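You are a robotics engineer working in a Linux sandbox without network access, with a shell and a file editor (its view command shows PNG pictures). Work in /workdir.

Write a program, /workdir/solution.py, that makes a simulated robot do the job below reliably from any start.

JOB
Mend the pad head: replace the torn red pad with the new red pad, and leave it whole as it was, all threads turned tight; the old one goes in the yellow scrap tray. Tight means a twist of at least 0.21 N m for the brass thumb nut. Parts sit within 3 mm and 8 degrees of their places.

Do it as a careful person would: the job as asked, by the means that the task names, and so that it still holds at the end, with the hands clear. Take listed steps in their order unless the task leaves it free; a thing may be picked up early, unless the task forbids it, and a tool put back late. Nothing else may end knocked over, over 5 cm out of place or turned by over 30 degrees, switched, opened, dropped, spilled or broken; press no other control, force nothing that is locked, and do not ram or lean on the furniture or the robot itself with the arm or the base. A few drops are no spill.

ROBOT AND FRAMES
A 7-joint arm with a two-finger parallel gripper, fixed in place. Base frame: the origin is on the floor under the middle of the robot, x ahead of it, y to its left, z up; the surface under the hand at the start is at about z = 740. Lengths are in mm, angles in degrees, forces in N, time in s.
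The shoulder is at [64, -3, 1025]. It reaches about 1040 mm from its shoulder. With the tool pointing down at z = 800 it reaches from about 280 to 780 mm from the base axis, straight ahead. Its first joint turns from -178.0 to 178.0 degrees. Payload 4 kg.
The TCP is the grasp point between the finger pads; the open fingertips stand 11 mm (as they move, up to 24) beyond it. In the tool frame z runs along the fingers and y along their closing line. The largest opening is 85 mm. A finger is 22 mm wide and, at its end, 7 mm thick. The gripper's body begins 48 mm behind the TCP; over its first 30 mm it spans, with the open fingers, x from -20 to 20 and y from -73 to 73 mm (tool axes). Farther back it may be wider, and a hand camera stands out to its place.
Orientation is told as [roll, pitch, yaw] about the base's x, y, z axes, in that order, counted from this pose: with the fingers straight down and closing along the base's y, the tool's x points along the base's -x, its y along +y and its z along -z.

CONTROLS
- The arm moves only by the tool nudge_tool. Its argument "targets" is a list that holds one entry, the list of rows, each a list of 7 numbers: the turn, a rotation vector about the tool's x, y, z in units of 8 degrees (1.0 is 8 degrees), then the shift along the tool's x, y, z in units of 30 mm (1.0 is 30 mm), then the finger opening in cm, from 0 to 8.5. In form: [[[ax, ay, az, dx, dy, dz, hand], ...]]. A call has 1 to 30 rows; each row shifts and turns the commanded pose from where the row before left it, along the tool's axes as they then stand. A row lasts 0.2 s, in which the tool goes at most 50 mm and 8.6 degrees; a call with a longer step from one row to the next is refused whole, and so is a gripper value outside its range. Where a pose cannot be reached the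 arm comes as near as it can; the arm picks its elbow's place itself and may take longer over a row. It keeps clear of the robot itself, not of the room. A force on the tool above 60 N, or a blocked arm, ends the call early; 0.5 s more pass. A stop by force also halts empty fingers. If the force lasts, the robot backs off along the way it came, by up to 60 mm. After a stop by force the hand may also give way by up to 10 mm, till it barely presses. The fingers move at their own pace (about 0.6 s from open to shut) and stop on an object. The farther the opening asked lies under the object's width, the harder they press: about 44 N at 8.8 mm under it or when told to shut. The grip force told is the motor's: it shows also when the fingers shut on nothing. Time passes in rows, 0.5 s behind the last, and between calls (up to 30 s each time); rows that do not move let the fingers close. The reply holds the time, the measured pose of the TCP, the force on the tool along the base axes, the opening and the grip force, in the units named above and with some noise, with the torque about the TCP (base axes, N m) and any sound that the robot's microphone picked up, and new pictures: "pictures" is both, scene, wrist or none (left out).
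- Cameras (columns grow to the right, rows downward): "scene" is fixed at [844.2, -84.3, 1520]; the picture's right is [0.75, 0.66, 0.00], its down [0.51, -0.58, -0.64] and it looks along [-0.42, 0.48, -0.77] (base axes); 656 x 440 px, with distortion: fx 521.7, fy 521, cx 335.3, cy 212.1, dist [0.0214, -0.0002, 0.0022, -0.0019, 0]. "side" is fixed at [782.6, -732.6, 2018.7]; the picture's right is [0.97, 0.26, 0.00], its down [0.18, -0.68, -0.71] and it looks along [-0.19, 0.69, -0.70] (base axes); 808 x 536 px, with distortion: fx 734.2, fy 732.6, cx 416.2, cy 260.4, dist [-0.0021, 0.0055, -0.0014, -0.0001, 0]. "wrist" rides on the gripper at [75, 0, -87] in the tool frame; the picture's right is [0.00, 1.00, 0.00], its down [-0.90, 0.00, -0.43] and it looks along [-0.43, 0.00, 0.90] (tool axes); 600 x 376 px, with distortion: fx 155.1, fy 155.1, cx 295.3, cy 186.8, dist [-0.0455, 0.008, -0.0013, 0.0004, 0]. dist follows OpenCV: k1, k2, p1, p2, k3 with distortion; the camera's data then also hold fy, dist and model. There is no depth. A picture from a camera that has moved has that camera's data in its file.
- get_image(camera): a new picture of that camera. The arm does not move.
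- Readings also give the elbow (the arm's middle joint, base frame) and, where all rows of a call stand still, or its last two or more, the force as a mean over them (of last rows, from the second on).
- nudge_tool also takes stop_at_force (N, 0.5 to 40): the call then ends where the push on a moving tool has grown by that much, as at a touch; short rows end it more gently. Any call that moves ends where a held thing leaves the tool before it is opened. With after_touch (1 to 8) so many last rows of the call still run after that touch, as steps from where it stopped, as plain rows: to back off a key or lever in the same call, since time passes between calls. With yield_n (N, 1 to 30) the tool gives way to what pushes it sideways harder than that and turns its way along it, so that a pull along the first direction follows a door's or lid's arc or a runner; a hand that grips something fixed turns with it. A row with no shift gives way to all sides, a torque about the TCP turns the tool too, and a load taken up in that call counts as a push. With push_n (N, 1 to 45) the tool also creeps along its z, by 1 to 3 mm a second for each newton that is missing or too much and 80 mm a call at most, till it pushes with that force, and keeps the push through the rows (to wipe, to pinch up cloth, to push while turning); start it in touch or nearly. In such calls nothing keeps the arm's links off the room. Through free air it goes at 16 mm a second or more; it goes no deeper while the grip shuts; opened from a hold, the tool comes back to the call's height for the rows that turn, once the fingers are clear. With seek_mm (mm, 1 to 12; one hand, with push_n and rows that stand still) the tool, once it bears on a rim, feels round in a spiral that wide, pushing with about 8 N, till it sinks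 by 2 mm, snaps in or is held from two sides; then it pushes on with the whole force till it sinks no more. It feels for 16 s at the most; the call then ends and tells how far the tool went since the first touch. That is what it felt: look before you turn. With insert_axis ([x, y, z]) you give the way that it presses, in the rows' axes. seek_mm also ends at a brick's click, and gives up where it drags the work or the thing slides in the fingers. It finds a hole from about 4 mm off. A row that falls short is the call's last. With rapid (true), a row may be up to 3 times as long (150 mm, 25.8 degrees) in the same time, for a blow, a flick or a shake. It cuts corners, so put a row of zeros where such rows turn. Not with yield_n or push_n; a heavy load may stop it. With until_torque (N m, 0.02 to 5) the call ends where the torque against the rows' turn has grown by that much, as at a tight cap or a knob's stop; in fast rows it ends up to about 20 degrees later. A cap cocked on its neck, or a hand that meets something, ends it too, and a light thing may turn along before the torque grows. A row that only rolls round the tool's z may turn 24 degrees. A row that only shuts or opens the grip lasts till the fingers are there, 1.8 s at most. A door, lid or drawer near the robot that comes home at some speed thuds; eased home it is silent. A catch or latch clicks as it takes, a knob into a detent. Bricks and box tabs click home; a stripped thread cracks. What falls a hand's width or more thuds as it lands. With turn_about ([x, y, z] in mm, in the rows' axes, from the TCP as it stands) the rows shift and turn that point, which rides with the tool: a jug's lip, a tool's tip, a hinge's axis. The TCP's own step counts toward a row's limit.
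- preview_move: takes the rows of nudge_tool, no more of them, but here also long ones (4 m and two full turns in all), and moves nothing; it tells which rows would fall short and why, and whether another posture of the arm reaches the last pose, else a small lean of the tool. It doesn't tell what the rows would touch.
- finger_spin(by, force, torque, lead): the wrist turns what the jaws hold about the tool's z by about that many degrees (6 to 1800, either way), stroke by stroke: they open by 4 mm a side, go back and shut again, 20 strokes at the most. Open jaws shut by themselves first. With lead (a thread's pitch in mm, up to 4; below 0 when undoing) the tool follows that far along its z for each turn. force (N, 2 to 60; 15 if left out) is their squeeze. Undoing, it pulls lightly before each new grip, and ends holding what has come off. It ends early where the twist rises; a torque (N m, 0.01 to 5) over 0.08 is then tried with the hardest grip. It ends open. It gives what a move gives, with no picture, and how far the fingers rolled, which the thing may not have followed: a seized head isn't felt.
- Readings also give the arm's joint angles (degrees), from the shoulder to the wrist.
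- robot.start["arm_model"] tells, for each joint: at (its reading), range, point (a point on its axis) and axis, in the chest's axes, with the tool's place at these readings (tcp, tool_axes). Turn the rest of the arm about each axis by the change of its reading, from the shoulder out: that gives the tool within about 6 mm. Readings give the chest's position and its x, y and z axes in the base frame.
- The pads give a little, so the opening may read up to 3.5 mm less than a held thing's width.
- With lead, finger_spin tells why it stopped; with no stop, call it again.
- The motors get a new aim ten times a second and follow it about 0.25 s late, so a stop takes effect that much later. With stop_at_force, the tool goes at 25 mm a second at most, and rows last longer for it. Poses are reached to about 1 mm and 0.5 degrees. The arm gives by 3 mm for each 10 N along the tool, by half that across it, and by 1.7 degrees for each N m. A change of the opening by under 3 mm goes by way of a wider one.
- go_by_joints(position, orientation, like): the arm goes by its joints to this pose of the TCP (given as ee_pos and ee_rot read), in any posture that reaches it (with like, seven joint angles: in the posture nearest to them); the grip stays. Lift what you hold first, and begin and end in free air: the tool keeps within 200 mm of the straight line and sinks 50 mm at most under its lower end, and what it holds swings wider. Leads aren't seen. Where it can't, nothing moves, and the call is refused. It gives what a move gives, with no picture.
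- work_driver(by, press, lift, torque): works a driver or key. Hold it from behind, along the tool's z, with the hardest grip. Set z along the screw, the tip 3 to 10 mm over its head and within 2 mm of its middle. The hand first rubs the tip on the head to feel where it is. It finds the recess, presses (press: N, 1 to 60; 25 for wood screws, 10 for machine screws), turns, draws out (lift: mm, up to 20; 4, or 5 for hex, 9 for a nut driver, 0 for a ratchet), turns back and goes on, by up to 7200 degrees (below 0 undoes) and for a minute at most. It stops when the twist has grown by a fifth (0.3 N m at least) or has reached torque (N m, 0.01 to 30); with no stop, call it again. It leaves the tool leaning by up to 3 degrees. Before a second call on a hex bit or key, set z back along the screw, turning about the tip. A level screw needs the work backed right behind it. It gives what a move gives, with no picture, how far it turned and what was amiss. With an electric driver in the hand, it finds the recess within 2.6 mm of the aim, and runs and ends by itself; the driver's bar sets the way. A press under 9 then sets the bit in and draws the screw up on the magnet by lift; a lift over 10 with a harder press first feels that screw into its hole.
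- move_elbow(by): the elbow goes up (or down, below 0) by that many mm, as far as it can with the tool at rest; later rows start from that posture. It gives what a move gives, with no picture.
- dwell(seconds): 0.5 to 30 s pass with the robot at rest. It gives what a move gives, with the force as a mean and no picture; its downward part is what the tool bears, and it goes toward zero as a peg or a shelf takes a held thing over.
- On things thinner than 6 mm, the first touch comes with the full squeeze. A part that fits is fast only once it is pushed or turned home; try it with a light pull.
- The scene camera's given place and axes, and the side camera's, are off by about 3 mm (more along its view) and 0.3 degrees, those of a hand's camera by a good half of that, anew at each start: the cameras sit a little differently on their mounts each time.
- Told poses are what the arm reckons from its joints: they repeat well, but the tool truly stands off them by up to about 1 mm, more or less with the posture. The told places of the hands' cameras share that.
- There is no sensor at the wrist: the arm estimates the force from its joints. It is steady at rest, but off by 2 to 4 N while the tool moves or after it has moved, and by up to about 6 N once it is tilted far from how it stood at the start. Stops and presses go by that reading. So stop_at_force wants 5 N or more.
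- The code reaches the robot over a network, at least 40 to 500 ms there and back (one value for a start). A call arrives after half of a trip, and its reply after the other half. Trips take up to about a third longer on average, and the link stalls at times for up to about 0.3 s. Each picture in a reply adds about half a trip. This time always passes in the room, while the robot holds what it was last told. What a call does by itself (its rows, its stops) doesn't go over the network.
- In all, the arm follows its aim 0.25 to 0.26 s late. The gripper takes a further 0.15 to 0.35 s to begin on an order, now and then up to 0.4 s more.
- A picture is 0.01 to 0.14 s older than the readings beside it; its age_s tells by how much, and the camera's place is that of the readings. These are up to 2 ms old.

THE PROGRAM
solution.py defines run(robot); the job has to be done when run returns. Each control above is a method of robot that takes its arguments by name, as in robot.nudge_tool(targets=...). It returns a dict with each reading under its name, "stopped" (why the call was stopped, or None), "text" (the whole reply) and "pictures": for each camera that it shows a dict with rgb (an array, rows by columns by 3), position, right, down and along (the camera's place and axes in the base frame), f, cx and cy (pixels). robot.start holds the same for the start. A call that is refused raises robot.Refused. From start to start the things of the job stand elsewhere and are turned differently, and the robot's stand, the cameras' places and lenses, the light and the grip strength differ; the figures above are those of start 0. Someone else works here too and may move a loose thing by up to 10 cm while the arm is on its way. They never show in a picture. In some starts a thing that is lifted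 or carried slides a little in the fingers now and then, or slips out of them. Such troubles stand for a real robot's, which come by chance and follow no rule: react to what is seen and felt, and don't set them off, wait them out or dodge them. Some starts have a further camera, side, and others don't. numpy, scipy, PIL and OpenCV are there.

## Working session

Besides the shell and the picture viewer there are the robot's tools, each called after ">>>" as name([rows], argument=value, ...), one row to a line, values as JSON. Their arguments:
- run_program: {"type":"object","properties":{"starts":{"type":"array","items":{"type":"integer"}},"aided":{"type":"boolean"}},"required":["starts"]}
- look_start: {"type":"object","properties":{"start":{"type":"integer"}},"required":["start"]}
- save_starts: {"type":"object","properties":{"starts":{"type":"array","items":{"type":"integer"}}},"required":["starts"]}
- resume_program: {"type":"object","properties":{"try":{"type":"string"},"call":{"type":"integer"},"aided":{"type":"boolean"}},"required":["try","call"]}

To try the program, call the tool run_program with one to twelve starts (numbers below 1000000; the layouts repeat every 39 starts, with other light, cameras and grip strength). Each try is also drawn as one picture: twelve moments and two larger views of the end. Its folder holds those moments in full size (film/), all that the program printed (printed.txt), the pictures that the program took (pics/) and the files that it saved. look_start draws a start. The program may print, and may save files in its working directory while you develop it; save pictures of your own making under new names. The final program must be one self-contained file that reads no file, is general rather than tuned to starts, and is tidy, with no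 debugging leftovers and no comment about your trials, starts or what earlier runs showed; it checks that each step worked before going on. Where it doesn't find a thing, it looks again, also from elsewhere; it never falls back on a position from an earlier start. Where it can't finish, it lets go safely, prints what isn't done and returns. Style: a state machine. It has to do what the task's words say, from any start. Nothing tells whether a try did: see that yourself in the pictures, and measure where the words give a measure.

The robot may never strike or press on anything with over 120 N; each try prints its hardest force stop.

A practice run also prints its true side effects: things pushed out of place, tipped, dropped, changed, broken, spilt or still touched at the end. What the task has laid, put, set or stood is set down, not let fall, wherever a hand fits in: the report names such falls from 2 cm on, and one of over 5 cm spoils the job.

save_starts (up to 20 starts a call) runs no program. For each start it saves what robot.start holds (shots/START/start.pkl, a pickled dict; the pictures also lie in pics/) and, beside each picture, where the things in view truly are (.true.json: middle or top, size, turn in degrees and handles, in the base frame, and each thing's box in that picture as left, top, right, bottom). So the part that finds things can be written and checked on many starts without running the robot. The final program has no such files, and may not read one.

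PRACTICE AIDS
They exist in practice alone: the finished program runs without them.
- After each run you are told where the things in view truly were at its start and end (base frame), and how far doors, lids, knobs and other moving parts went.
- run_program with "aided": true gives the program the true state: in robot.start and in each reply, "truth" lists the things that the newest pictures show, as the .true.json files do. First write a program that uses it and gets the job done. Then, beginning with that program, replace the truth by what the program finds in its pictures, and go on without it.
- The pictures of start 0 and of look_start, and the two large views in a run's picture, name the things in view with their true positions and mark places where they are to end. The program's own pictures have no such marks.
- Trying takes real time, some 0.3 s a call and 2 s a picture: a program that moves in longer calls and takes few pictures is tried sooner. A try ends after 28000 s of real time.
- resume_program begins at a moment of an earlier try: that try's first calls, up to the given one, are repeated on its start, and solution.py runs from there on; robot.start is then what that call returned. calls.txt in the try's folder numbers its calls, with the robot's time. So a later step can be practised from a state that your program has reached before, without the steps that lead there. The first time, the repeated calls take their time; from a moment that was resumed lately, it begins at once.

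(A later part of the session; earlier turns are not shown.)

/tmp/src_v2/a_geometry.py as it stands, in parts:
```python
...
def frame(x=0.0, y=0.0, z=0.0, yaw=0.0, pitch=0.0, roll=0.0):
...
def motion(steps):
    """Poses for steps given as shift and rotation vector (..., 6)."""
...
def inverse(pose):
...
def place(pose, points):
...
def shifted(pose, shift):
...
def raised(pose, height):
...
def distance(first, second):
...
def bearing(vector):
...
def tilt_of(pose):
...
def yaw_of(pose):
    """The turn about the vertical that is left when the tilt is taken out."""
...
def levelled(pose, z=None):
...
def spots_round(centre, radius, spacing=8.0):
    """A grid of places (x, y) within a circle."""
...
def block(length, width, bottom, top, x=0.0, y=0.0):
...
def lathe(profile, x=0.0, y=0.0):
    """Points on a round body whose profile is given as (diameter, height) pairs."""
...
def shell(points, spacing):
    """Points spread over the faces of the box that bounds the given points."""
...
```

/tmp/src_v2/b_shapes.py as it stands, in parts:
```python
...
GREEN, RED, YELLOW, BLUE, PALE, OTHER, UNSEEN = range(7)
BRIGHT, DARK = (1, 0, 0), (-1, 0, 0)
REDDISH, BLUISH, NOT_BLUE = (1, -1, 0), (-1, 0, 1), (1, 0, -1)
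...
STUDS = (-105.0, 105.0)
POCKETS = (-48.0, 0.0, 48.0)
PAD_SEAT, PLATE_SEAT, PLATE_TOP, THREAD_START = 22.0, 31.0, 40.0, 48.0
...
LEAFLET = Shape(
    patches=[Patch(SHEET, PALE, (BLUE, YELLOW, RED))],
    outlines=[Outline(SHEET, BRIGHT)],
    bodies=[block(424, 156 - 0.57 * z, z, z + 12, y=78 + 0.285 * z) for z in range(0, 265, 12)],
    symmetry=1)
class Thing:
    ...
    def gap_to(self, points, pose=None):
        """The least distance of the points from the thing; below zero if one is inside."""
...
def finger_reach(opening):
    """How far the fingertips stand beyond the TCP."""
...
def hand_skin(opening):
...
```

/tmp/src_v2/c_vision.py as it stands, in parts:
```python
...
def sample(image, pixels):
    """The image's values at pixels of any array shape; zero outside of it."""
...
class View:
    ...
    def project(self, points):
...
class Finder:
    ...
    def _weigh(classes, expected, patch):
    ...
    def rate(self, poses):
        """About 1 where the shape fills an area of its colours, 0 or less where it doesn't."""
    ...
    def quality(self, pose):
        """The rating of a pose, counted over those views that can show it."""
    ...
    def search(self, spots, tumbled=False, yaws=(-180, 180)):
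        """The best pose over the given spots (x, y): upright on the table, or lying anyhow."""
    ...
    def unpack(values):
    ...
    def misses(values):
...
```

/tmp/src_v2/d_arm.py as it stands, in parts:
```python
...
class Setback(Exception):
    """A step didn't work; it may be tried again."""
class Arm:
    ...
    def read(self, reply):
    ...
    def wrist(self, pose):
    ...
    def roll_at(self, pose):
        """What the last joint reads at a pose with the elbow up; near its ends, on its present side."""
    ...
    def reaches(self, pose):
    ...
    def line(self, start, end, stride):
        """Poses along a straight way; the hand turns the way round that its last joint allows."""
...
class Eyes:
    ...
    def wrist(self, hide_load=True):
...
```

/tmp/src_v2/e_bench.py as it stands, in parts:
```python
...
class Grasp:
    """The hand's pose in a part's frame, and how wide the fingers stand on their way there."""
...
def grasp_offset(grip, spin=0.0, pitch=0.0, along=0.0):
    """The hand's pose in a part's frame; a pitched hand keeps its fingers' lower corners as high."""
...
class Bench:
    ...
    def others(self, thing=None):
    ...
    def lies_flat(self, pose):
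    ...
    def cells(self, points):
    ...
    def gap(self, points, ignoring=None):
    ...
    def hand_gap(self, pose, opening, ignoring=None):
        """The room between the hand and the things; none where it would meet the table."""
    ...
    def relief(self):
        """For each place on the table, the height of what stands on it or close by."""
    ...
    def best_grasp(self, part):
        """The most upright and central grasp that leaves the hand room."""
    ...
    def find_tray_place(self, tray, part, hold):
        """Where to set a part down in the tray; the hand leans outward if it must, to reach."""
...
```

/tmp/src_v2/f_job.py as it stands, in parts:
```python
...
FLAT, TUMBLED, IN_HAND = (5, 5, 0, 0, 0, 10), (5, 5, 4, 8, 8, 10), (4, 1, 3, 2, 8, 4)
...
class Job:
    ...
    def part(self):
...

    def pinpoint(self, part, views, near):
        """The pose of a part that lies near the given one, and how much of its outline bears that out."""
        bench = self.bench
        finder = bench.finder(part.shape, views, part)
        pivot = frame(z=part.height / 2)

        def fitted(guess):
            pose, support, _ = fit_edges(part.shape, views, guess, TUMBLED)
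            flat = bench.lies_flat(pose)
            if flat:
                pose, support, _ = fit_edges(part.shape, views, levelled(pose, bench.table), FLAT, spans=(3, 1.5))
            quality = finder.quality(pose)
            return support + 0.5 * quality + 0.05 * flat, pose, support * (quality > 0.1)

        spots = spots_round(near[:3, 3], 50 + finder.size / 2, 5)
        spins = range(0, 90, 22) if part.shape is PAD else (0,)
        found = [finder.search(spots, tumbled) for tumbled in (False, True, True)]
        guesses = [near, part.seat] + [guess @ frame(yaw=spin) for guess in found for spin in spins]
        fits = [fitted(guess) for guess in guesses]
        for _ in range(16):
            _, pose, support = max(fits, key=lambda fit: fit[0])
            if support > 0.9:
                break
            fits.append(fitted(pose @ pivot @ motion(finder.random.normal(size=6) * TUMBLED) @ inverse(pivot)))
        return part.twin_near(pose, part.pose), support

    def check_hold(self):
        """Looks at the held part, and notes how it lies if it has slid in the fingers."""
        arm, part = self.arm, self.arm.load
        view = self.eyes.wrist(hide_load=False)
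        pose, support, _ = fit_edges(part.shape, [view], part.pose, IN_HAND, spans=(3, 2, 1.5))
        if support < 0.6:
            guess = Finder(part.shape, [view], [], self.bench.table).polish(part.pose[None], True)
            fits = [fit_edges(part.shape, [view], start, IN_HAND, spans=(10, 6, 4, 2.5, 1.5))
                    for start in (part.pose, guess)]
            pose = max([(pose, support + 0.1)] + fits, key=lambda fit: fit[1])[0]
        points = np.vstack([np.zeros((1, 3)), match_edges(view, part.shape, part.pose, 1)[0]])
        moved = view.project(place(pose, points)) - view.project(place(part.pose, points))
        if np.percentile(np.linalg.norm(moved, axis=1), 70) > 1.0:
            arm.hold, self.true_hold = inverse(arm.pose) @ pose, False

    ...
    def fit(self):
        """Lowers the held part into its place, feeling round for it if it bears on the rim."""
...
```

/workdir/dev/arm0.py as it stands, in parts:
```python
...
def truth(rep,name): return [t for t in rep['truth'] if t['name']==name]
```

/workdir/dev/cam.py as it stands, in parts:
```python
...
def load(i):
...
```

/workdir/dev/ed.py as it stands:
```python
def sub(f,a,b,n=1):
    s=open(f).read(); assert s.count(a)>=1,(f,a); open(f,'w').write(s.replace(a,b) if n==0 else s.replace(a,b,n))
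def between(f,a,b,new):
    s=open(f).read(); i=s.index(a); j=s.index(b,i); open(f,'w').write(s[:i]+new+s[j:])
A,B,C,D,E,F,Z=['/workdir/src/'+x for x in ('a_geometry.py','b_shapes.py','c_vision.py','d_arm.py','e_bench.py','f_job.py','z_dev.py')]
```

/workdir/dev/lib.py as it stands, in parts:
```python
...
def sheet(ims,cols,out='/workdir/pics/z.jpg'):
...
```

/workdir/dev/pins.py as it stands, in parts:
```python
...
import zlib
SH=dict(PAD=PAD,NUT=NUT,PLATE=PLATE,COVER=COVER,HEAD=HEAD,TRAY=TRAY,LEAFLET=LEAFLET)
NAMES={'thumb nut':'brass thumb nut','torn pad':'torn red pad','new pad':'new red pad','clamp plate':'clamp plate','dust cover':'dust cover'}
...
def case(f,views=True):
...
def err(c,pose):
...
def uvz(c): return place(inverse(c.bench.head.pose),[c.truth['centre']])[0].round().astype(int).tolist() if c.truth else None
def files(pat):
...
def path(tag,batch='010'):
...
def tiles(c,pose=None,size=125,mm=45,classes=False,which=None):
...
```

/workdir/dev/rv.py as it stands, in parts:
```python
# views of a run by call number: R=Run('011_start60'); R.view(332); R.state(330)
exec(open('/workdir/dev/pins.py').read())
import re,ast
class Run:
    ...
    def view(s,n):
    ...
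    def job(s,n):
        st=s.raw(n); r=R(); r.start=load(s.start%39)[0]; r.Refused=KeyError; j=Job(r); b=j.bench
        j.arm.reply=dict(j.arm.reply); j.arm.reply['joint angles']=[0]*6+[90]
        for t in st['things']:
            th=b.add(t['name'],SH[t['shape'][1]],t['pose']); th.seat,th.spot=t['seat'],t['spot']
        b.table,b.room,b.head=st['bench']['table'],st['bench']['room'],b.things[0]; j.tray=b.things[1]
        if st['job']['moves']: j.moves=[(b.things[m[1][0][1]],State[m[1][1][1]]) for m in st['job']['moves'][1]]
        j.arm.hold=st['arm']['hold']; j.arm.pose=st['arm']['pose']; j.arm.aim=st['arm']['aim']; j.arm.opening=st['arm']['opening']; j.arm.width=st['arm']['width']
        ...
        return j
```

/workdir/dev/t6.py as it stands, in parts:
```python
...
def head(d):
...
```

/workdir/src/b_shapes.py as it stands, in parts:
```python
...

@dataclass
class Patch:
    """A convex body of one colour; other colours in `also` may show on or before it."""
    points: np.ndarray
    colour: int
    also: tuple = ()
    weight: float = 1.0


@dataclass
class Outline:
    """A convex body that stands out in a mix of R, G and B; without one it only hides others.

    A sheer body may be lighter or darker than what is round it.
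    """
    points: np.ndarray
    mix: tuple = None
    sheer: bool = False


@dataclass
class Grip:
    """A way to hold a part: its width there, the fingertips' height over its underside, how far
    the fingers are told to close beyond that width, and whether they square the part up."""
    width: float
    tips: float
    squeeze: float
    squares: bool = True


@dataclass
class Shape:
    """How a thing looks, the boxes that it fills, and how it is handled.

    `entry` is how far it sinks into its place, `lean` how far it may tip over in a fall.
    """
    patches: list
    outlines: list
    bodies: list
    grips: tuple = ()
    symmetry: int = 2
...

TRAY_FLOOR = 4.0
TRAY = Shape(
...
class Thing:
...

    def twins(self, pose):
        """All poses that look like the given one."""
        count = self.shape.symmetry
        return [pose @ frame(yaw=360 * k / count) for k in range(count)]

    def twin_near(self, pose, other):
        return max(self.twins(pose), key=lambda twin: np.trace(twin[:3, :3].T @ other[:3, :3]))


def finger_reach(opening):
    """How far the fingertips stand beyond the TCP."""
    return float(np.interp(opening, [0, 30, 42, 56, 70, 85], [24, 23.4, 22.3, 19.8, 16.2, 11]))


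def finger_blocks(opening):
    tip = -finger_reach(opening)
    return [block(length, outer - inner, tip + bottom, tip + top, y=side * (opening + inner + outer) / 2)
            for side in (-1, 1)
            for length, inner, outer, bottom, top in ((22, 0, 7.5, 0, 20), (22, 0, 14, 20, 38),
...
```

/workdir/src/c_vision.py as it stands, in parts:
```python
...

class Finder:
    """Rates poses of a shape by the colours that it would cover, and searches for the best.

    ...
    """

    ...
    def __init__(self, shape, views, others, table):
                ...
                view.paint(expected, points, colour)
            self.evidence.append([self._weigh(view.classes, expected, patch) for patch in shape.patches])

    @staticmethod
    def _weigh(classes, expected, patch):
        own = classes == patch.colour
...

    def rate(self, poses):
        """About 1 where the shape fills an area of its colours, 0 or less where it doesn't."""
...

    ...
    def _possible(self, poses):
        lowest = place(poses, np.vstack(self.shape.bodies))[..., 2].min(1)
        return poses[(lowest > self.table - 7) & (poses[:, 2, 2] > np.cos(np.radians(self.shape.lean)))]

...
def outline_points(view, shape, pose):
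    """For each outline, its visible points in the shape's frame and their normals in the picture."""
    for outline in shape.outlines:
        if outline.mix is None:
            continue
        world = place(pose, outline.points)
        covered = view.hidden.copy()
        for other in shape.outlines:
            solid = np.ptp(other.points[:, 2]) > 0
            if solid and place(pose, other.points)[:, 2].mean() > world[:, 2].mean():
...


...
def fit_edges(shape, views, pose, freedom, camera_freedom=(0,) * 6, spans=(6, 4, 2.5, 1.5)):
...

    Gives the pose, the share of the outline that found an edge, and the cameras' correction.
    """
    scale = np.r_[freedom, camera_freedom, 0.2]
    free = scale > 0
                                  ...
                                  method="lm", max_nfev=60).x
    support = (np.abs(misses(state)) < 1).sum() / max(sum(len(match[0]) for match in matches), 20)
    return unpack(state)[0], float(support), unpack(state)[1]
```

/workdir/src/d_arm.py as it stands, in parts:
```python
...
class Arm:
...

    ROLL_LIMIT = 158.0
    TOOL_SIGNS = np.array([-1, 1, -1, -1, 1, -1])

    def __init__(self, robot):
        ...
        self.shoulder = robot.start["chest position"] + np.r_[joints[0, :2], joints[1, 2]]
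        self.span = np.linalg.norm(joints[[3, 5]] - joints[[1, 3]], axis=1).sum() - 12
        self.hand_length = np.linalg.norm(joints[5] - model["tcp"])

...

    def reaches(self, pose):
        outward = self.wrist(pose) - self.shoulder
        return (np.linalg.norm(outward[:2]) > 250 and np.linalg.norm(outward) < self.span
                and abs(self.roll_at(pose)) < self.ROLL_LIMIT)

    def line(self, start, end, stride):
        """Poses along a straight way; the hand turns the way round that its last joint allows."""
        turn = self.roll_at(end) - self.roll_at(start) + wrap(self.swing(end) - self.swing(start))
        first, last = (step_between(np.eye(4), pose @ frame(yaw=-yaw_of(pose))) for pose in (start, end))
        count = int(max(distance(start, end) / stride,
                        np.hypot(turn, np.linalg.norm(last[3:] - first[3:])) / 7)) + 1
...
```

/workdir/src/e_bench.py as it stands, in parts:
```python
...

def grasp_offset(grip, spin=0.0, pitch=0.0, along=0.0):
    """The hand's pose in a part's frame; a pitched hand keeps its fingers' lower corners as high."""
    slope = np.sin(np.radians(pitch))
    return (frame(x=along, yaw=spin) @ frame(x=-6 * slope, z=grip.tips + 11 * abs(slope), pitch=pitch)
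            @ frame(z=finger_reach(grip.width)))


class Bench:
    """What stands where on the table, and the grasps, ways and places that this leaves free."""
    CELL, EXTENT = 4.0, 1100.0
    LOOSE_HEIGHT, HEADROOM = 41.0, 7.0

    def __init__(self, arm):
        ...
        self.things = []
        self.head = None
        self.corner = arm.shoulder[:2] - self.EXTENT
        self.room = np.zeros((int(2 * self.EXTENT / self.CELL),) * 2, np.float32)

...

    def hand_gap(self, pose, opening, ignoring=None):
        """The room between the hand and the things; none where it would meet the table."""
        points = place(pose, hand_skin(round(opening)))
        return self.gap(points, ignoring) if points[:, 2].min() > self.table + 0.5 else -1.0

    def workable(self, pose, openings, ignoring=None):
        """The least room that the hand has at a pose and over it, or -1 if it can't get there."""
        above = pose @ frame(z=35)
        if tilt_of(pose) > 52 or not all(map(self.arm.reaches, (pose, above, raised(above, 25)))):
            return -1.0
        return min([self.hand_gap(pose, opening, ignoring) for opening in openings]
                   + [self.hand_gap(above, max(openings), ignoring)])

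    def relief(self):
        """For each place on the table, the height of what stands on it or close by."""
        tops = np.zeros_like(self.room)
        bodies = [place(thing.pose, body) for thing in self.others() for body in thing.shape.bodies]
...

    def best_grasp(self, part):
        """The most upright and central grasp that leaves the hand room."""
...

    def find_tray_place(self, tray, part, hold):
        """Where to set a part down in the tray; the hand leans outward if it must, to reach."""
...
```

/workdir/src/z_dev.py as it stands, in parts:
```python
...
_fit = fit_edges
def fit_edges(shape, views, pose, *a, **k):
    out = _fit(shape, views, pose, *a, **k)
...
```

View /workdir/pics/z.jpg

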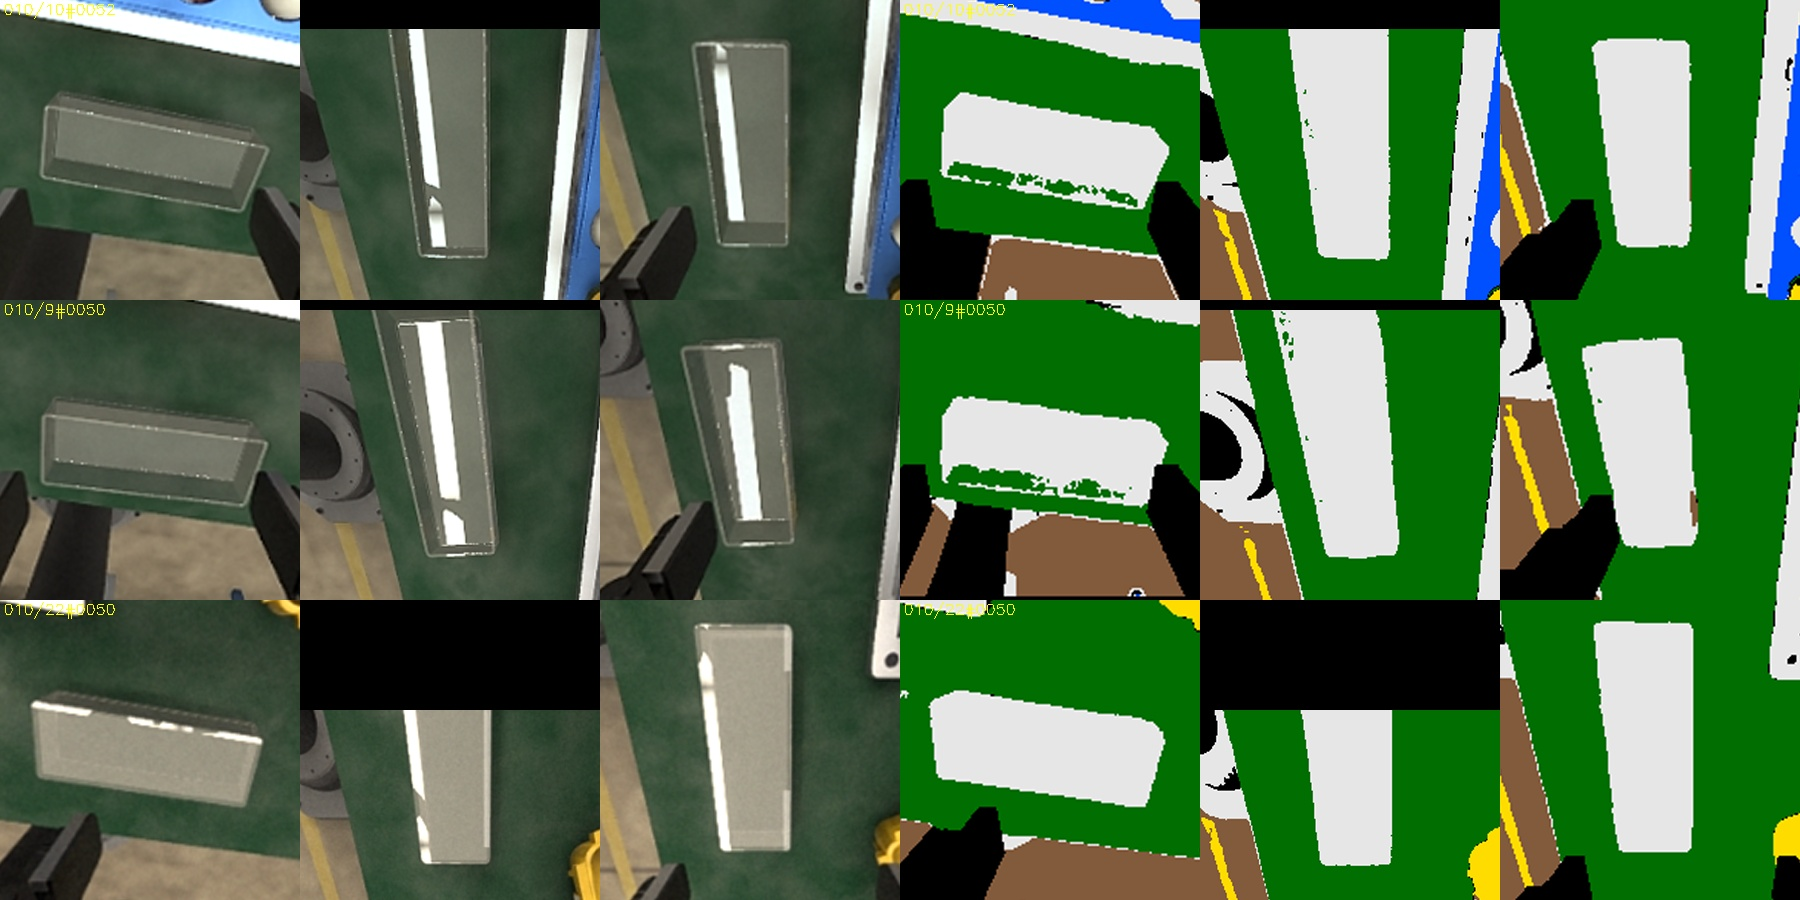

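```bash
cd /workdir; python3 - <<'EOF'
exec(open('dev/lib.py').read())
print(load(0)[0]['arm_model']['range'])
EOF
python3 - <<'EOF'
exec(open('/workdir/dev/ed.py').read())
between(B,"@dataclass\nclass Patch:","TRAY_FLOOR = 4.0",'''@dataclass
class Patch:
    """A convex body of one colour; other colours in `also` may show on or before it.

    A shiny body may glare white instead.
    """
    points: np.ndarray
    colour: int
    also: tuple = ()
    weight: float = 1.0
    shiny: bool = False


@dataclass
class Outline:
    """A convex body that stands out in a mix of R, G and B; without one it only hides others.

    With a `side` of 1 it shows only from above, with -1 only from below. A sheer body may be
    lighter or darker than what is round it.
    """
    points: np.ndarray
    mix: tuple = None
    side: int = 0
    sheer: bool = False


@dataclass
class Grip:
    """A way to hold a part: its width there, the heights on it that the fingertips go to from above
    and from below, how far the fingers are told to close beyond that width, and the turns and
    shifts along the part at which it can be had."""
    width: float
    tips: tuple
    squeeze: float
    spins: range
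    alongs: tuple = (0,)


@dataclass
class Shape:
    """How a thing looks, the boxes that it fills, and how it is handled.

    The first grip is the one to fit it with, and `entry` is how far it sinks into its place.
    `rests` are the tilts at which it lies still on the table.
    """
    patches: list
    outlines: list
    bodies: list
    grips: tuple = ()
    symmetry: int = 2
    entry: float = 3.0
    rests: tuple = (0,)


ANY_WAY, FOUR_WAYS, ACROSS, ALONG = range(0, 360, 15), range(0, 360, 90), range(0, 360, 180), range(90, 360, 180)

DOME = lathe([(32.3, 9), (33.3, 20), (32.6, 26), (28.5, 32), (21.6, 37), (14.5, 40.5), (5, 42.8)])
PAD = Shape(
    patches=[Patch(DOME, RED, weight=2), Patch(block(42, 42, 8, 9), PALE, (RED,))],
    outlines=[Outline(DOME, REDDISH), Outline(block(41.6, 41.6, 9, 9), BRIGHT, side=1),
              Outline(block(41.6, 41.6, 0, 9), BRIGHT, side=-1)],
    bodies=[block(42, 42, 0, 9), block(32, 32, 9, 30), block(22, 22, 30, 43)],
    grips=(Grip(42, (3.7, 12), 7, FOUR_WAYS), Grip(33.5, (12.5, 33), 5, ANY_WAY)),
    symmetry=4, rests=(0, 105))

NUT = Shape(
    patches=[Patch(lathe([(30, 8), (30, 16)]), YELLOW, (PALE,), shiny=True)],
    outlines=[Outline(lathe([(29.7, 16)]), BRIGHT, side=1), Outline(lathe([(8.5, 16)]), DARK, side=1),
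              Outline(lathe([(29.7, 4)]), BRIGHT, side=-1), Outline(lathe([(9, 0)]), DARK, side=-1)],
    bodies=[block(28, 28, 0, 16)],
    grips=(Grip(30, (3.5, 13), 9, ANY_WAY),), symmetry=24, entry=5, rests=(0, 90, 180))

PLATE = Shape(
    patches=[Patch(block(55, 56, 0, 9, x), BLUE, (PALE,)) for x in (-95.5, 95.5)]
    + [Patch(block(136, 10, 3, 12, y=y), BLUE, (PALE,), 0.5) for y in (-23, 23)],
    outlines=[Outline(block(246.8, 56.5, 8.7, 8.7), BLUISH)]
    + [Outline(lathe([(9.5, 8.8)], x), NOT_BLUE) for x in STUDS]
    + [Outline(lathe([(36.4, 12)], x), NOT_BLUE) for x in POCKETS],
    bodies=[block(246, 56, 0, 9), block(146, 51, 9, 12)],
    grips=(Grip(56, (1.5, 9), 8, ACROSS, (0, -37, 37, -74, 74)), Grip(19, (1.5, 9), 9, ALONG, (-24, 24))),
    entry=22)

LID = block(149.2, 55.4, 31.8, 31.8)
COVER = Shape(
    patches=[Patch(block(150, 56, 28, 32), PALE, (OTHER,))],
    outlines=[Outline(LID, BRIGHT, sheer=True)],
    bodies=[block(150, 56, 0, 32)],
    grips=tuple(Grip(56, tips, 5.5, ACROSS, (0, -22, 22, -45, 45)) for tips in ((12, 20), (20, 12))),
    rests=(0, 90, 180))

FIXTURE = Shape(
    patches=[Patch(block(292, 84, 12, 14), PALE, (BLUE, YELLOW, RED, OTHER), weight=2),
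             Patch(block(246, 56, 14, 28), BLUE)],
    outlines=[Outline(block(292, 84.1, 13.6, 13.6), BRIGHT)]
    + [Outline(lathe([(8, 16)], x, y), DARK) for x in (-136, 136) for y in (-30, 30)],
    bodies=[block(292, 84, 0, 14), block(246, 56, 14, 25)]
    + [block(side, side, 25, top, x) for x in STUDS for side, top in ((20, 31), (8, 53))])

HEAD = Shape(
    patches=[Patch(lathe([(30, 50), (30, 56)], x), YELLOW, (PALE,)) for x in STUDS]
    + [Patch(block(48, 56, 31, 40, x), BLUE, (YELLOW, PALE)) for x in (-99, 99)] + FIXTURE.patches[:1],
    outlines=FIXTURE.outlines + [Outline(block(246, 56, 14, 40)), Outline(block(150, 56, 40, 72))]
    + [Outline(face.points + (x, 0, PLATE_TOP), face.mix) for x in STUDS for face in NUT.outlines[:2]],
    bodies=FIXTURE.bodies)

''')
sub(B,'''    def twins(self, pose):
        """All poses that look like the given one."""
        count = self.shape.symmetry
        return [pose @ frame(yaw=360 * k / count) for k in range(count)]

    def twin_near(self, pose, other):
        return max(self.twins(pose), key=lambda twin: np.trace(twin[:3, :3].T @ other[:3, :3]))
''','''    def twin_near(self, pose, other):
        """Of all poses that look like the given one, the one that is turned most like the other."""
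        twins = [pose @ frame(yaw=yaw) for yaw in np.arange(0, 360, 360 / self.shape.symmetry)]
        return max(twins, key=lambda twin: np.trace(twin[:3, :3].T @ other[:3, :3]))

    def upturned(self, pose):
        return pose @ frame(z=self.height, roll=180)

    def standoff(self, hand):
        """The step back along its axis that takes the fingers of a hand clear of the thing."""
        local = place(inverse(hand) @ self.pose, self.skin)
        return frame(z=local[np.abs(local[:, 0]) < 40, 2].max(initial=-20) + 35)
''')
# vision
sub(C,"self.evidence.append([self._weigh(view.classes, expected, patch) for patch in shape.patches])","self.evidence.append([self._weigh(view, expected, patch) for patch in shape.patches])")
between(C,"    def _weigh(classes","    def rate(",'''    def _weigh(view, expected, patch):
        def vacant(*colours):
            return cv2.dilate(np.uint8(np.isin(expected, colours)), np.ones((3, 3), np.uint8)) == 0

        own = (view.classes == patch.colour) & vacant(patch.colour)
        wrong = ~np.isin(view.classes, (patch.colour, UNSEEN, *patch.also))
        if patch.shiny:
            own |= (view.rgb[..., 0] > 185) & (view.classes != UNSEEN) & vacant(patch.colour, PALE)
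        return cv2.GaussianBlur(np.float32(np.select([own, wrong], [1, -1])), (0, 0), 0.8)

''')
sub(C,"return poses[(lowest > self.table - 7) & (poses[:, 2, 2] > np.cos(np.radians(self.shape.lean)))]",
 "steepest = min(max(self.shape.rests) + 45, 180)\n        return poses[(lowest > self.table - 7) & (poses[:, 2, 2] >= np.cos(np.radians(steepest)))]")
sub(C,'''    for outline in shape.outlines:
        if outline.mix is None:
            continue
''','''    eye_height = (inverse(pose) @ view.camera)[2, 3]
    facing = [outline for outline in shape.outlines if outline.side * (eye_height - outline.points[0, 2]) >= 0]
    for outline in facing or shape.outlines:
        if outline.mix is None:
            continue
''')
sub(C,"        for other in shape.outlines:\n","        for other in facing:\n")
sub(C,'''    Gives the pose, the share of the outline that found an edge, and the cameras' correction.
''','''    Gives the pose, its support and the cameras' correction. The support is the share of the outline
    that found an edge, taken of the sides or of the ends, whichever is less.
''')
between(C,"    support = (np.abs(misses(state)) < 1)","    return unpack(state)[0], float",'''    hits = np.abs(misses(state)) < 1
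    distinct = np.concatenate([match[3] for match in matches])
    ends = np.concatenate([faces_lengthwise(view, pose, *match[:2]) for view, match in zip(views, matches)])
    support = min(hits[group[distinct]].sum() / max(group.sum(), 10) for group in (ends, ~ends))
''')
sub(C,"def fit_edges(",'''def faces_lengthwise(view, pose, points, normals):
    """Which outline points tell more about a shift along the shape than about one across it."""
    pixels = view.project(place(pose, points))
    along, across = (np.abs(((view.project(place(pose, points + axis)) - pixels) * normals).sum(1))
                     for axis in np.eye(3)[:2])
    return along > across


def fit_edges(''')
between(F,"    def pinpoint(self","    def check_hold(self",'''    def pinpoint(self, part, views, near):
        """The pose of a part that lies near the given one, and how well its edges and colours bear that out."""
        bench = self.bench
        finder = bench.finder(part.shape, views, part)
        pivot = frame(z=part.height / 2)
        doubles = [thing.pose for thing in bench.others(part) if thing.shape is part.shape]

        def fitted(guess):
            pose, support, _ = fit_edges(part.shape, views, guess, TUMBLED)
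            flat = bench.lies_flat(pose)
            if flat:
                pose, support, _ = fit_edges(part.shape, views, levelled(pose, bench.table), FLAT, spans=(3, 1.5))
            if any(distance(pose @ pivot, double @ pivot) < 15 for double in doubles):
                return 0.0, pose, 0.0
            sunk = max(bench.table - 1.5 + min(part.height, 32) / 2 - (pose @ pivot)[2, 3], 0)
            return support + 0.5 * finder.quality(pose) + 0.05 * flat - 0.05 * sunk, pose, support

        spots = spots_round(near[:3, 3], 50 + finder.size / 2, 5)
        spins = range(0, 90, 22) if part.shape is PAD else (0,)
        found = [finder.search(spots, tumbled) for tumbled in (False, True, True)]
        guesses = [near, part.seat] + [guess @ frame(yaw=spin) for guess in found for spin in spins]
        fits = [fitted(guess) for guess in guesses]
        if 180 in part.shape.rests:
            fits += [fitted(part.upturned(fit[1])) for fit in fits]
        for _ in range(16):
            score, pose, support = max(fits, key=lambda fit: fit[0])
            if support > 0.9:
                break
            fits.append(fitted(pose @ pivot @ motion(finder.random.normal(size=6) * TUMBLED) @ inverse(pivot)))
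        if part.shape is COVER and (pose @ pivot)[2, 3] < bench.table + PLATE_TOP:
            pose = max((pose, part.upturned(pose)), key=lambda way: dimmest(views, place(way, shell(LID * 0.95, 4))))
        return part.twin_near(pose, part.pose), score

''')
sub(F,"shell(LID * 0.95, 4)","shell(LID * (0.94, 0.85, 1), 4)")
sub(C,"class Finder:",'''def dimmest(views, points):
    """How bright the darkest part of a face is, over all views that show its points."""
    values = np.concatenate([sample(view.rgb[..., 0] * (view.hidden == 0), view.project(points)) for view in views])
    return np.percentile(np.r_[values[values > 0], 0], 10)


class Finder:''')
for f in ('/workdir/dev/pins.py',Z): sub(f,"LEAFLET=LEAFLET)","LEAFLET=LEAFLET,FIXTURE=FIXTURE)")
sub('/workdir/dev/pins.py',"j.tray=b.things[1]\n","j.tray=b.things[1]; b.head.shape=FIXTURE\n")
sub('/workdir/dev/rv.py',"j.tray=b.things[1]\n","j.tray=b.things[1]; b.head.shape=FIXTURE\n")
EOF
cat > dev/pin_test.py <<'EOF'
exec(open('/workdir/dev/pins.py').read())
from multiprocessing import Pool
cv2.setNumThreads(1)
def one(f):
    c=case(f); t=time.process_time(); p,s=c.job.pinpoint(c.part,c.views,c.near); e=err(c,p)
    far=np.linalg.norm(c.near[:2,3]-c.truth['centre'][:2]) if c.truth else 999
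    return c.tag,c.part.name,uvz(c),c.truth and c.truth['tilt'],round(far),round(s,2),round(e[0],1),round(e[1]),round(time.process_time()-t,1)
fs=pickle.load(open('dev/cases.pkl','rb')) if len(sys.argv)<2 else files(sys.argv[1])
res=Pool(2).map(one,fs,1); good=[r for r in res if r[6]<3.5 and abs(r[7])<8]
print(len(good),'good of',len(res),'cpu max',max(r[-1] for r in res)); print('lowest good',sorted((r[5],r[0]) for r in good)[:8])
for r in res:
    if r not in good and (r[4]<110 or r[5]>0.55): print(*r)
EOF
export OMP_NUM_THREADS=1; time python3 dev/pin_test.py
```

```text
[[-175.0, 175.0], [-126.0, 126.0], [-175.0, 175.0], [2.0, 145.0], [-175.0, 175.0], [-117.0, 117.0], [-175.0, 175.0]]
68 good of 84 cpu max 7.6
lowest good [(0.96, '010/8#0244'), (np.float64(1.1), '010/5#0286'), (1.12, '010/33#0464'), (np.float64(1.15), '010/5#0194'), (np.float64(1.16), '010/5#0240'), (np.float64(1.2), '010/1#0174'), (np.float64(1.2), '010/1#0220'), (1.2, '010/8#0149')]
010/14#0154 thumb nut [105, 1, 56] 0 368 0.61 307.8 71 4.3
010/14#0254 thumb nut [105, 1, 56] 0 341 0.58 346.0 94 4.1
010/33#0152 thumb nut [-103, -18, 48] 0 221 0.65 218.5 81 4.6
010/33#0160 thumb nut [-103, -18, 48] 0 209 0.82 141.9 154 5.1
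010/5#0180 thumb nut [105, 0, 55] 0 198 1.04 4.8 179 4.0
010/5#0232 thumb nut [105, 0, 55] 0 318 0.89 288.5 157 4.7
010/8#0230 torn pad [182, -3, 17] 106 88 0.23 3.8 -100 7.0
010/9#0194 thumb nut [105, 1, 55] 0 306 0.56 322.0 74 4.0
real	2m48.400s
user	5m20.135s
sys	0m8.457s
```

```bash
cd /workdir; export OMP_NUM_THREADS=1; cat > /tmp/a.py <<'EOF'
exec(open('/workdir/dev/rv.py').read())
ims=[]
for t in ('33#160','5#232','8#244','8#230'):
    c=case(path(t)); p,s=c.job.pinpoint(c.part,c.views,c.near)
    print(t,s,fit_edges(c.part.shape,c.views,p,TUMBLED,spans=(1.5,))[1],c.bench.finder(c.part.shape,c.views,c.part).quality(p),p[:3,3],tilt_of(p))
    c.truth['centre']=place(p,[(0,0,c.part.height/2)])[0]; ims+=tiles(c,p,125,50)
sheet(ims,8)
EOF
python3 /tmp/a.py
```

```text
33#160 0.81953754041365 0.49038461538461536 0.5636033827140912 [331.19 729.07 770.56] 153.704759005998
5#232 0.886526168527233 0.5544554455445545 0.6443394657673384 [282.9  381.13 773.16] 157.13233761916405
8#244 0.9582217431963178 0.8023952095808383 0.2005964918571166 [697.23 280.74 763.3 ] 106.58503946942959
8#230 0.2269878570216389 0.2937853107344633 -0.10933626608272615 [701.28 305.24 733.16] 6.024278285316719
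```

View /workdir/pics/z.jpg

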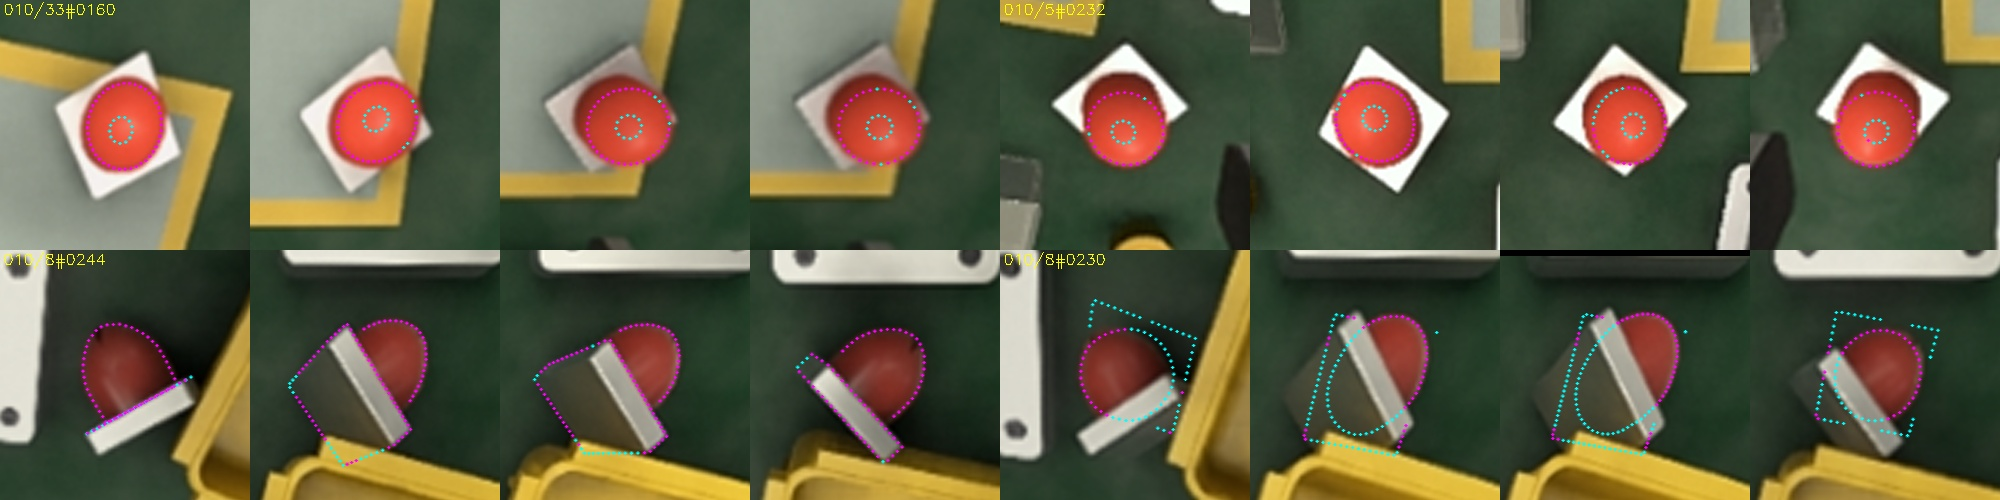

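```bash
cd /workdir; export OMP_NUM_THREADS=1; python3 - <<'EOF'
exec(open('/workdir/dev/ed.py').read())
sub(C,"(view.rgb[..., 0] > 185)","(view.rgb[..., :2].min(-1) > 180)")
between(F,"        spots = spots_round(near[:3, 3], 50","    def check_hold(self",'''        def best():
            return max(fits, key=lambda fit: fit[0])

        def guesses():
            if 180 in part.shape.rests:
                yield from [part.upturned(fit[1]) for fit in fits]
            for rest, yaw in itertools.product(part.shape.rests[1:2], range(0, 360, 30)):
                yield frame(*(best()[1] @ pivot)[:3, 3], yaw, rest) @ inverse(pivot)
            for step in finder.random.normal(size=(16, 6)) * TUMBLED:
                yield best()[1] @ pivot @ motion(step) @ inverse(pivot)

        spots = spots_round(near[:3, 3], 50 + finder.size / 2, 5)
        found = [finder.search(spots, tumbled) for tumbled in (False, True, True)]
        spins = [frame(yaw=spin) for spin in (range(0, 90, 22) if part.shape is PAD else (0,))]
        fits = [fitted(guess) for guess in [near, part.seat] + [pose @ spin for pose in found for spin in spins]]
        for guess in guesses():
            if best()[2] > 0.92:
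                break
            fits.append(fitted(guess))
        score, pose, _ = best()
        if part.shape is COVER and (pose @ pivot)[2, 3] < bench.table + PLATE_TOP:
            lid = shell(LID * (0.94, 0.85, 1), 4)
            pose = max((pose, part.upturned(pose)), key=lambda way_up: dimmest(views, place(way_up, lid)))
        return part.twin_near(pose, part.pose), score

''')
EOF
time python3 dev/pin_test.py;  python3 dev/pin_test.py '011_*'
```

```text
66 good of 84 cpu max 8.1
lowest good [(0.69, '010/8#0230'), (0.96, '010/8#0244'), (np.float64(1.1), '010/5#0286'), (1.12, '010/33#0464'), (np.float64(1.16), '010/5#0240'), (1.19, '010/8#0149'), (np.float64(1.2), '010/1#0174'), (np.float64(1.2), '010/1#0220')]
010/10#0151 thumb nut [179, 5, 7] 180 7 1.17 3.9 -179 2.6
010/14#0154 thumb nut [105, 1, 56] 0 368 0.61 307.8 71 6.1
010/14#0200 thumb nut [105, 1, 56] 0 389 0.58 389.7 85 5.6
010/14#0254 thumb nut [105, 1, 56] 0 341 0.58 346.0 94 5.6
010/20#0194 thumb nut [-49, -190, 8] 0 264 0.56 252.5 100 4.7
010/22#0217 thumb nut [172, -3, 7] 180 7 1.17 4.1 -178 1.9
010/33#0152 thumb nut [-103, -18, 48] 0 221 0.6 216.5 81 5.5
010/33#0160 thumb nut [-103, -18, 48] 0 209 0.56 219.4 104 5.4
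010/5#0180 thumb nut [105, 0, 55] 0 198 1.04 4.8 179 5.1
010/5#0194 thumb nut [105, 0, 55] 0 318 0.64 4.2 84 4.7
010/5#0232 thumb nut [105, 0, 55] 0 318 0.58 302.1 82 5.1
010/9#0194 thumb nut [105, 1, 55] 0 306 0.59 302.5 84 5.3
010/9#0240 thumb nut [105, 1, 55] 0 310 0.56 300.2 94 5.5
0 good of 25 cpu max 6.0
lowest good []
011/52#0184 new pad None None 999 1.36 999 0 5.6
011/52#0340 thumb nut None None 999 1.43 999 0 2.6
011/54#0183 new pad None None 999 1.41 999 0 5.4
011/55#0179 new pad None None 999 1.39 999 0 5.6
011/56#0186 new pad None None 999 1.36 999 0 5.5
011/57#0186 new pad None None 999 1.42 999 0 5.5
011/58#0183 new pad None None 999 1.35 999 0 5.5
011/58#0341 thumb nut None None 999 1.39 999 0 2.5
011/60#0189 new pad None None 999 1.4 999 0 5.4
011/60#0342 thumb nut None None 999 0.63 999 0 6.0
011/60#0408 thumb nut None None 999 1.4 999 0 2.4
011/60#0426 thumb nut None None 999 0.65 999 0 5.8
011/60#0440 thumb nut None None 999 0.6 999 0 5.6
011/60#0448 thumb nut None None 999 0.58 999 0 5.5
011/60#0462 thumb nut None None 999 0.58 999 0 5.5
011/60#0480 thumb nut None None 999 0.64 999 0 5.9
011/62#0183 new pad None None 999 1.42 999 0 5.6
011/63#0418 new pad None None 999 1.39 999 0 5.8
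011/64#0184 new pad None None 999 1.41 999 0 5.5
011/64#0707 dust cover None None 999 1.43 999 0 3.9
011/64#0715 dust cover None None 999 1.34 999 0 4.0
011/66#0184 new pad None None 999 1.41 999 0 5.1
011/67#0183 new pad None None 999 1.32 999 0 4.9
real	3m0.490s
user	5m40.417s
sys	0m8.617s
```

```bash
cd /workdir; export OMP_NUM_THREADS=1; python3 - <<'EOF'
exec(open('/workdir/dev/ed.py').read())
sub(F,'''            if 180 in part.shape.rests:
                yield from [part.upturned(fit[1]) for fit in fits]
''','')
sub(F,'''        for guess in guesses():
''','''        if 180 in part.shape.rests:
            fits += [fitted(part.upturned(fit[1])) for fit in fits]
        for guess in further_guesses():
''')
sub(F,"        def guesses():","        def further_guesses():")
sub(F,'''            return support + 0.5 * finder.quality(pose) + 0.05 * flat - 0.05 * sunk, pose, support
''','''            likelihood = 0.05 * (flat - sunk - tilt_of(pose) / 180)
            return support + 0.5 * finder.quality(pose) + likelihood, pose, support
''')
# arm: the wrist's bend
sub(D,"    ROLL_LIMIT = 158.0\n","    ROLL_LIMIT, BEND_LIMIT = 158.0, 112.0\n")
sub(D,"        self.span = np.linalg.norm(joints[[3, 5]] - joints[[1, 3]], axis=1).sum() - 12\n","        self.links = np.linalg.norm(joints[[3, 5]] - joints[[1, 3]], axis=1)\n")
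between(D,"    def reaches(self","    def line(self",'''    def reaches(self, pose):
        outward = self.wrist(pose) - self.shoulder
        radius, span, (upper, lower) = np.linalg.norm(outward[:2]), np.linalg.norm(outward), self.links
        if radius < 250 or span > upper + lower - 12 or abs(self.roll_at(pose)) > self.ROLL_LIMIT:
            return False
        dip = np.arccos((span ** 2 + lower ** 2 - upper ** 2) / (2 * span * lower)) - np.arctan2(outward[2], radius)
        forearm = np.r_[outward[:2] / radius * np.cos(dip), -np.sin(dip)]
        return -forearm @ pose[:3, 2] > np.cos(np.radians(self.BEND_LIMIT))

''')
between(E,"def grasp_offset(","class Bench:",'''def grasp_offset(grip, spin=0.0, pitch=0.0, along=0.0):
    """The hand's pose in a part's frame; a pitched hand goes no deeper with its fingers' corners."""
    slope = np.sin(np.radians(pitch))
    height = grip.tips[0] + 11 * abs(slope) if abs(pitch) <= 90 else grip.tips[1] - 11 * abs(slope)
    return frame(x=along, yaw=spin) @ frame(x=-6 * slope, z=height, pitch=pitch) @ frame(z=finger_reach(grip.width))


''')
sub(E,"    LOOSE_HEIGHT, HEADROOM = 41.0, 7.0\n","    LOOSE_HEIGHT, HEADROOM, STEEPEST_HAND = 41.0, 7.0, 53.0\n")
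sub(E,"        self.head = None\n","        self.head = None\n        self.random = np.random.default_rng(0)\n")
between(E,"    def hand_gap(self","    def relief(self",'''    def hand_gap(self, pose, opening, ignoring=None):
        """The room between the hand and the things; none where it would come near the table."""
        skin = hand_skin(round(opening))
        points = place(pose, skin)
        heights = points[:, 2] - self.table - 0.07 * np.maximum(skin[:, 2], 0)
        return self.gap(points, ignoring) if heights.min() > 0.5 else -1.0

    def workable(self, pose, openings, ignoring=None):
        """The least room that the hand has at a pose and over it, or -1 if it can't get there."""
        above = pose @ frame(z=35)
        if tilt_of(pose) > self.STEEPEST_HAND or not all(map(self.arm.reaches, (pose, above, raised(above, 25)))):
            return -1.0
        return min([self.hand_gap(pose, opening, ignoring) for opening in openings]
                   + [self.hand_gap(above, max(openings), ignoring)])

''')
between(E,"    def best_grasp(self","    def find_tray_place(self",'''    def best_grasp(self, part, whim=0.0):
        """The most upright and central grasp that leaves the hand room; `whim` varies the choice."""
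        options = []
        for rank, grip in enumerate(part.shape.grips):
            for spin, pitch, along in itertools.product(grip.spins, range(-170, 181, 10), grip.alongs):
                offset = grasp_offset(grip, spin, pitch, along)
                pose = part.pose @ offset
                if tilt_of(pose) < self.STEEPEST_HAND:
                    cost = (0.7 * abs(pitch) + 0.01 * pitch ** 2 + 0.012 * tilt_of(pose) ** 2 + 0.6 * abs(along)
                            + abs(self.arm.roll_at(pose) - self.arm.roll_at(self.head.pose)) / 60
                            + 25 * rank + whim * self.random.random())
                    options += [(cost - spare, Grasp(grip, offset, grip.width + spare)) for spare in (18, 10)]
        best, least = None, np.inf
        for cost, grasp in sorted(options, key=lambda option: option[0]):
            if cost >= least:
                break
            pose, skin = part.pose @ grasp.offset, hand_skin(round(grasp.opening))
            room = min(self.workable(pose, (grasp.grip.width, grasp.opening), part),
                       part.gap_to(place(pose, skin[skin[:, 2] > 45])))
            cost += 7 * max(5 - room, 0)
            if room > 0 and cost < least:
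                best, least = grasp, cost
        if best is None:
            raise Setback(f"the hand finds no room to take the {part.name}")
        return best

    def bare_places(self, part, attitude, facing):
        """Poses for a part, tilted as in `attitude`, on the bare table; the nearest come first."""
        near = (part.pose if part.spot is None else part.spot)[:2, 3]
        booked = [thing for thing in self.others(part) if thing.spot is not None]
        centres = place(self.head.pose, np.pad(spots_round(np.zeros(2), 400, 10), ((0, 0), (0, 1))))[:, :2]
        options = []
        for turn in range(-135, 181, 45):
            pose = frame(z=self.table - place(attitude, part.skin)[:, 2].min(), yaw=facing + turn) @ attitude
            room = sample(self.room, self.cells(centres[:, None] + place(pose, part.skin)[:, :2])).min(1)
            costs = (np.linalg.norm(centres - near, axis=1) + 6 * np.maximum(34 - room, 0)
                     + 40 * (turn != 0) + 20 * (turn % 90 != 0))
            options += [(cost, pose, centre) for cost, centre in zip(costs[room > 14], centres[room > 14])]
        options.sort(key=lambda option: option[0])
        for _, pose, centre in options[:600] + options[600::13]:
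            pose = shifted(pose, (*centre, 0))
            skin = place(pose, part.skin)
            if all(thing.gap_to(skin, thing.spot) > 28 for thing in booked) and self.gap(skin, part) > 26:
                yield pose

    def find_spot(self, part, hold):
        """Where a part, held so, can be put by as upright as may be, and be taken up again to right it further.

        A part that is held very much aslant may be set on its edge, from where it rights itself.
        """
        grip, hand = part.shape.grips[0], inverse(hold)
        openings = (grip.width + 18,)
        facing = yaw_of(self.head.pose) + (yaw_of(hold) if part.shape.symmetry > 2 else 0)
        spin = bearing(hand[:3, 2])
        for rest, tilt in [(0, 0), (0, 10), (0, 20)] + [(rest, rest) for rest in part.shape.rests[1:]]:
            attitude = frame(yaw=spin, pitch=-tilt) @ frame(yaw=-spin)
            if tilt_of(attitude @ hand) > self.STEEPEST_HAND:
                continue
            regrasps = ([grasp_offset(grip, spin, rest - 50), grasp_offset(grip, spin + 180, 40 - rest)]
                        if rest else [grasp_offset(grip), grasp_offset(grip, 180)])
            for pose in self.bare_places(part, attitude, facing):
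                if (self.workable(pose @ hand, openings, part) > 6
                        and any(self.workable(pose @ offset, openings, part) > 6 for offset in regrasps)):
                    return pose
        raise Setback(f"there is no free place for the {part.name}")

''')
EOF
cat > /tmp/a.py <<'EOF'
exec(open('/workdir/dev/rv.py').read())
for t in range(-60,61,5):
    p=grasp_offset(NUT.grips[0],0,t); s=hand_skin(48); q=place(p,s); h=q[:,2]-0.07*np.maximum(s[:,2],0); print(t,round(h[s[:,2]>45].min(),1),end='; ')
EOF
python3 /tmp/a.py
```

```text
-60 -26.6; -55 -15.8; -50 -4.9; -45 6.0; -40 16.8; -35 27.5; -30 38.0; -25 48.2; -20 58.0; -15 66.8; -10 68.9; -5 70.5; 0 71.5; 5 70.5; 10 68.9; 15 66.8; 20 61.2; 25 53.3; 30 45.0; 35 36.4; 40 27.5; 45 18.3; 50 9.0; 55 -0.3; 60 -9.7; 
```

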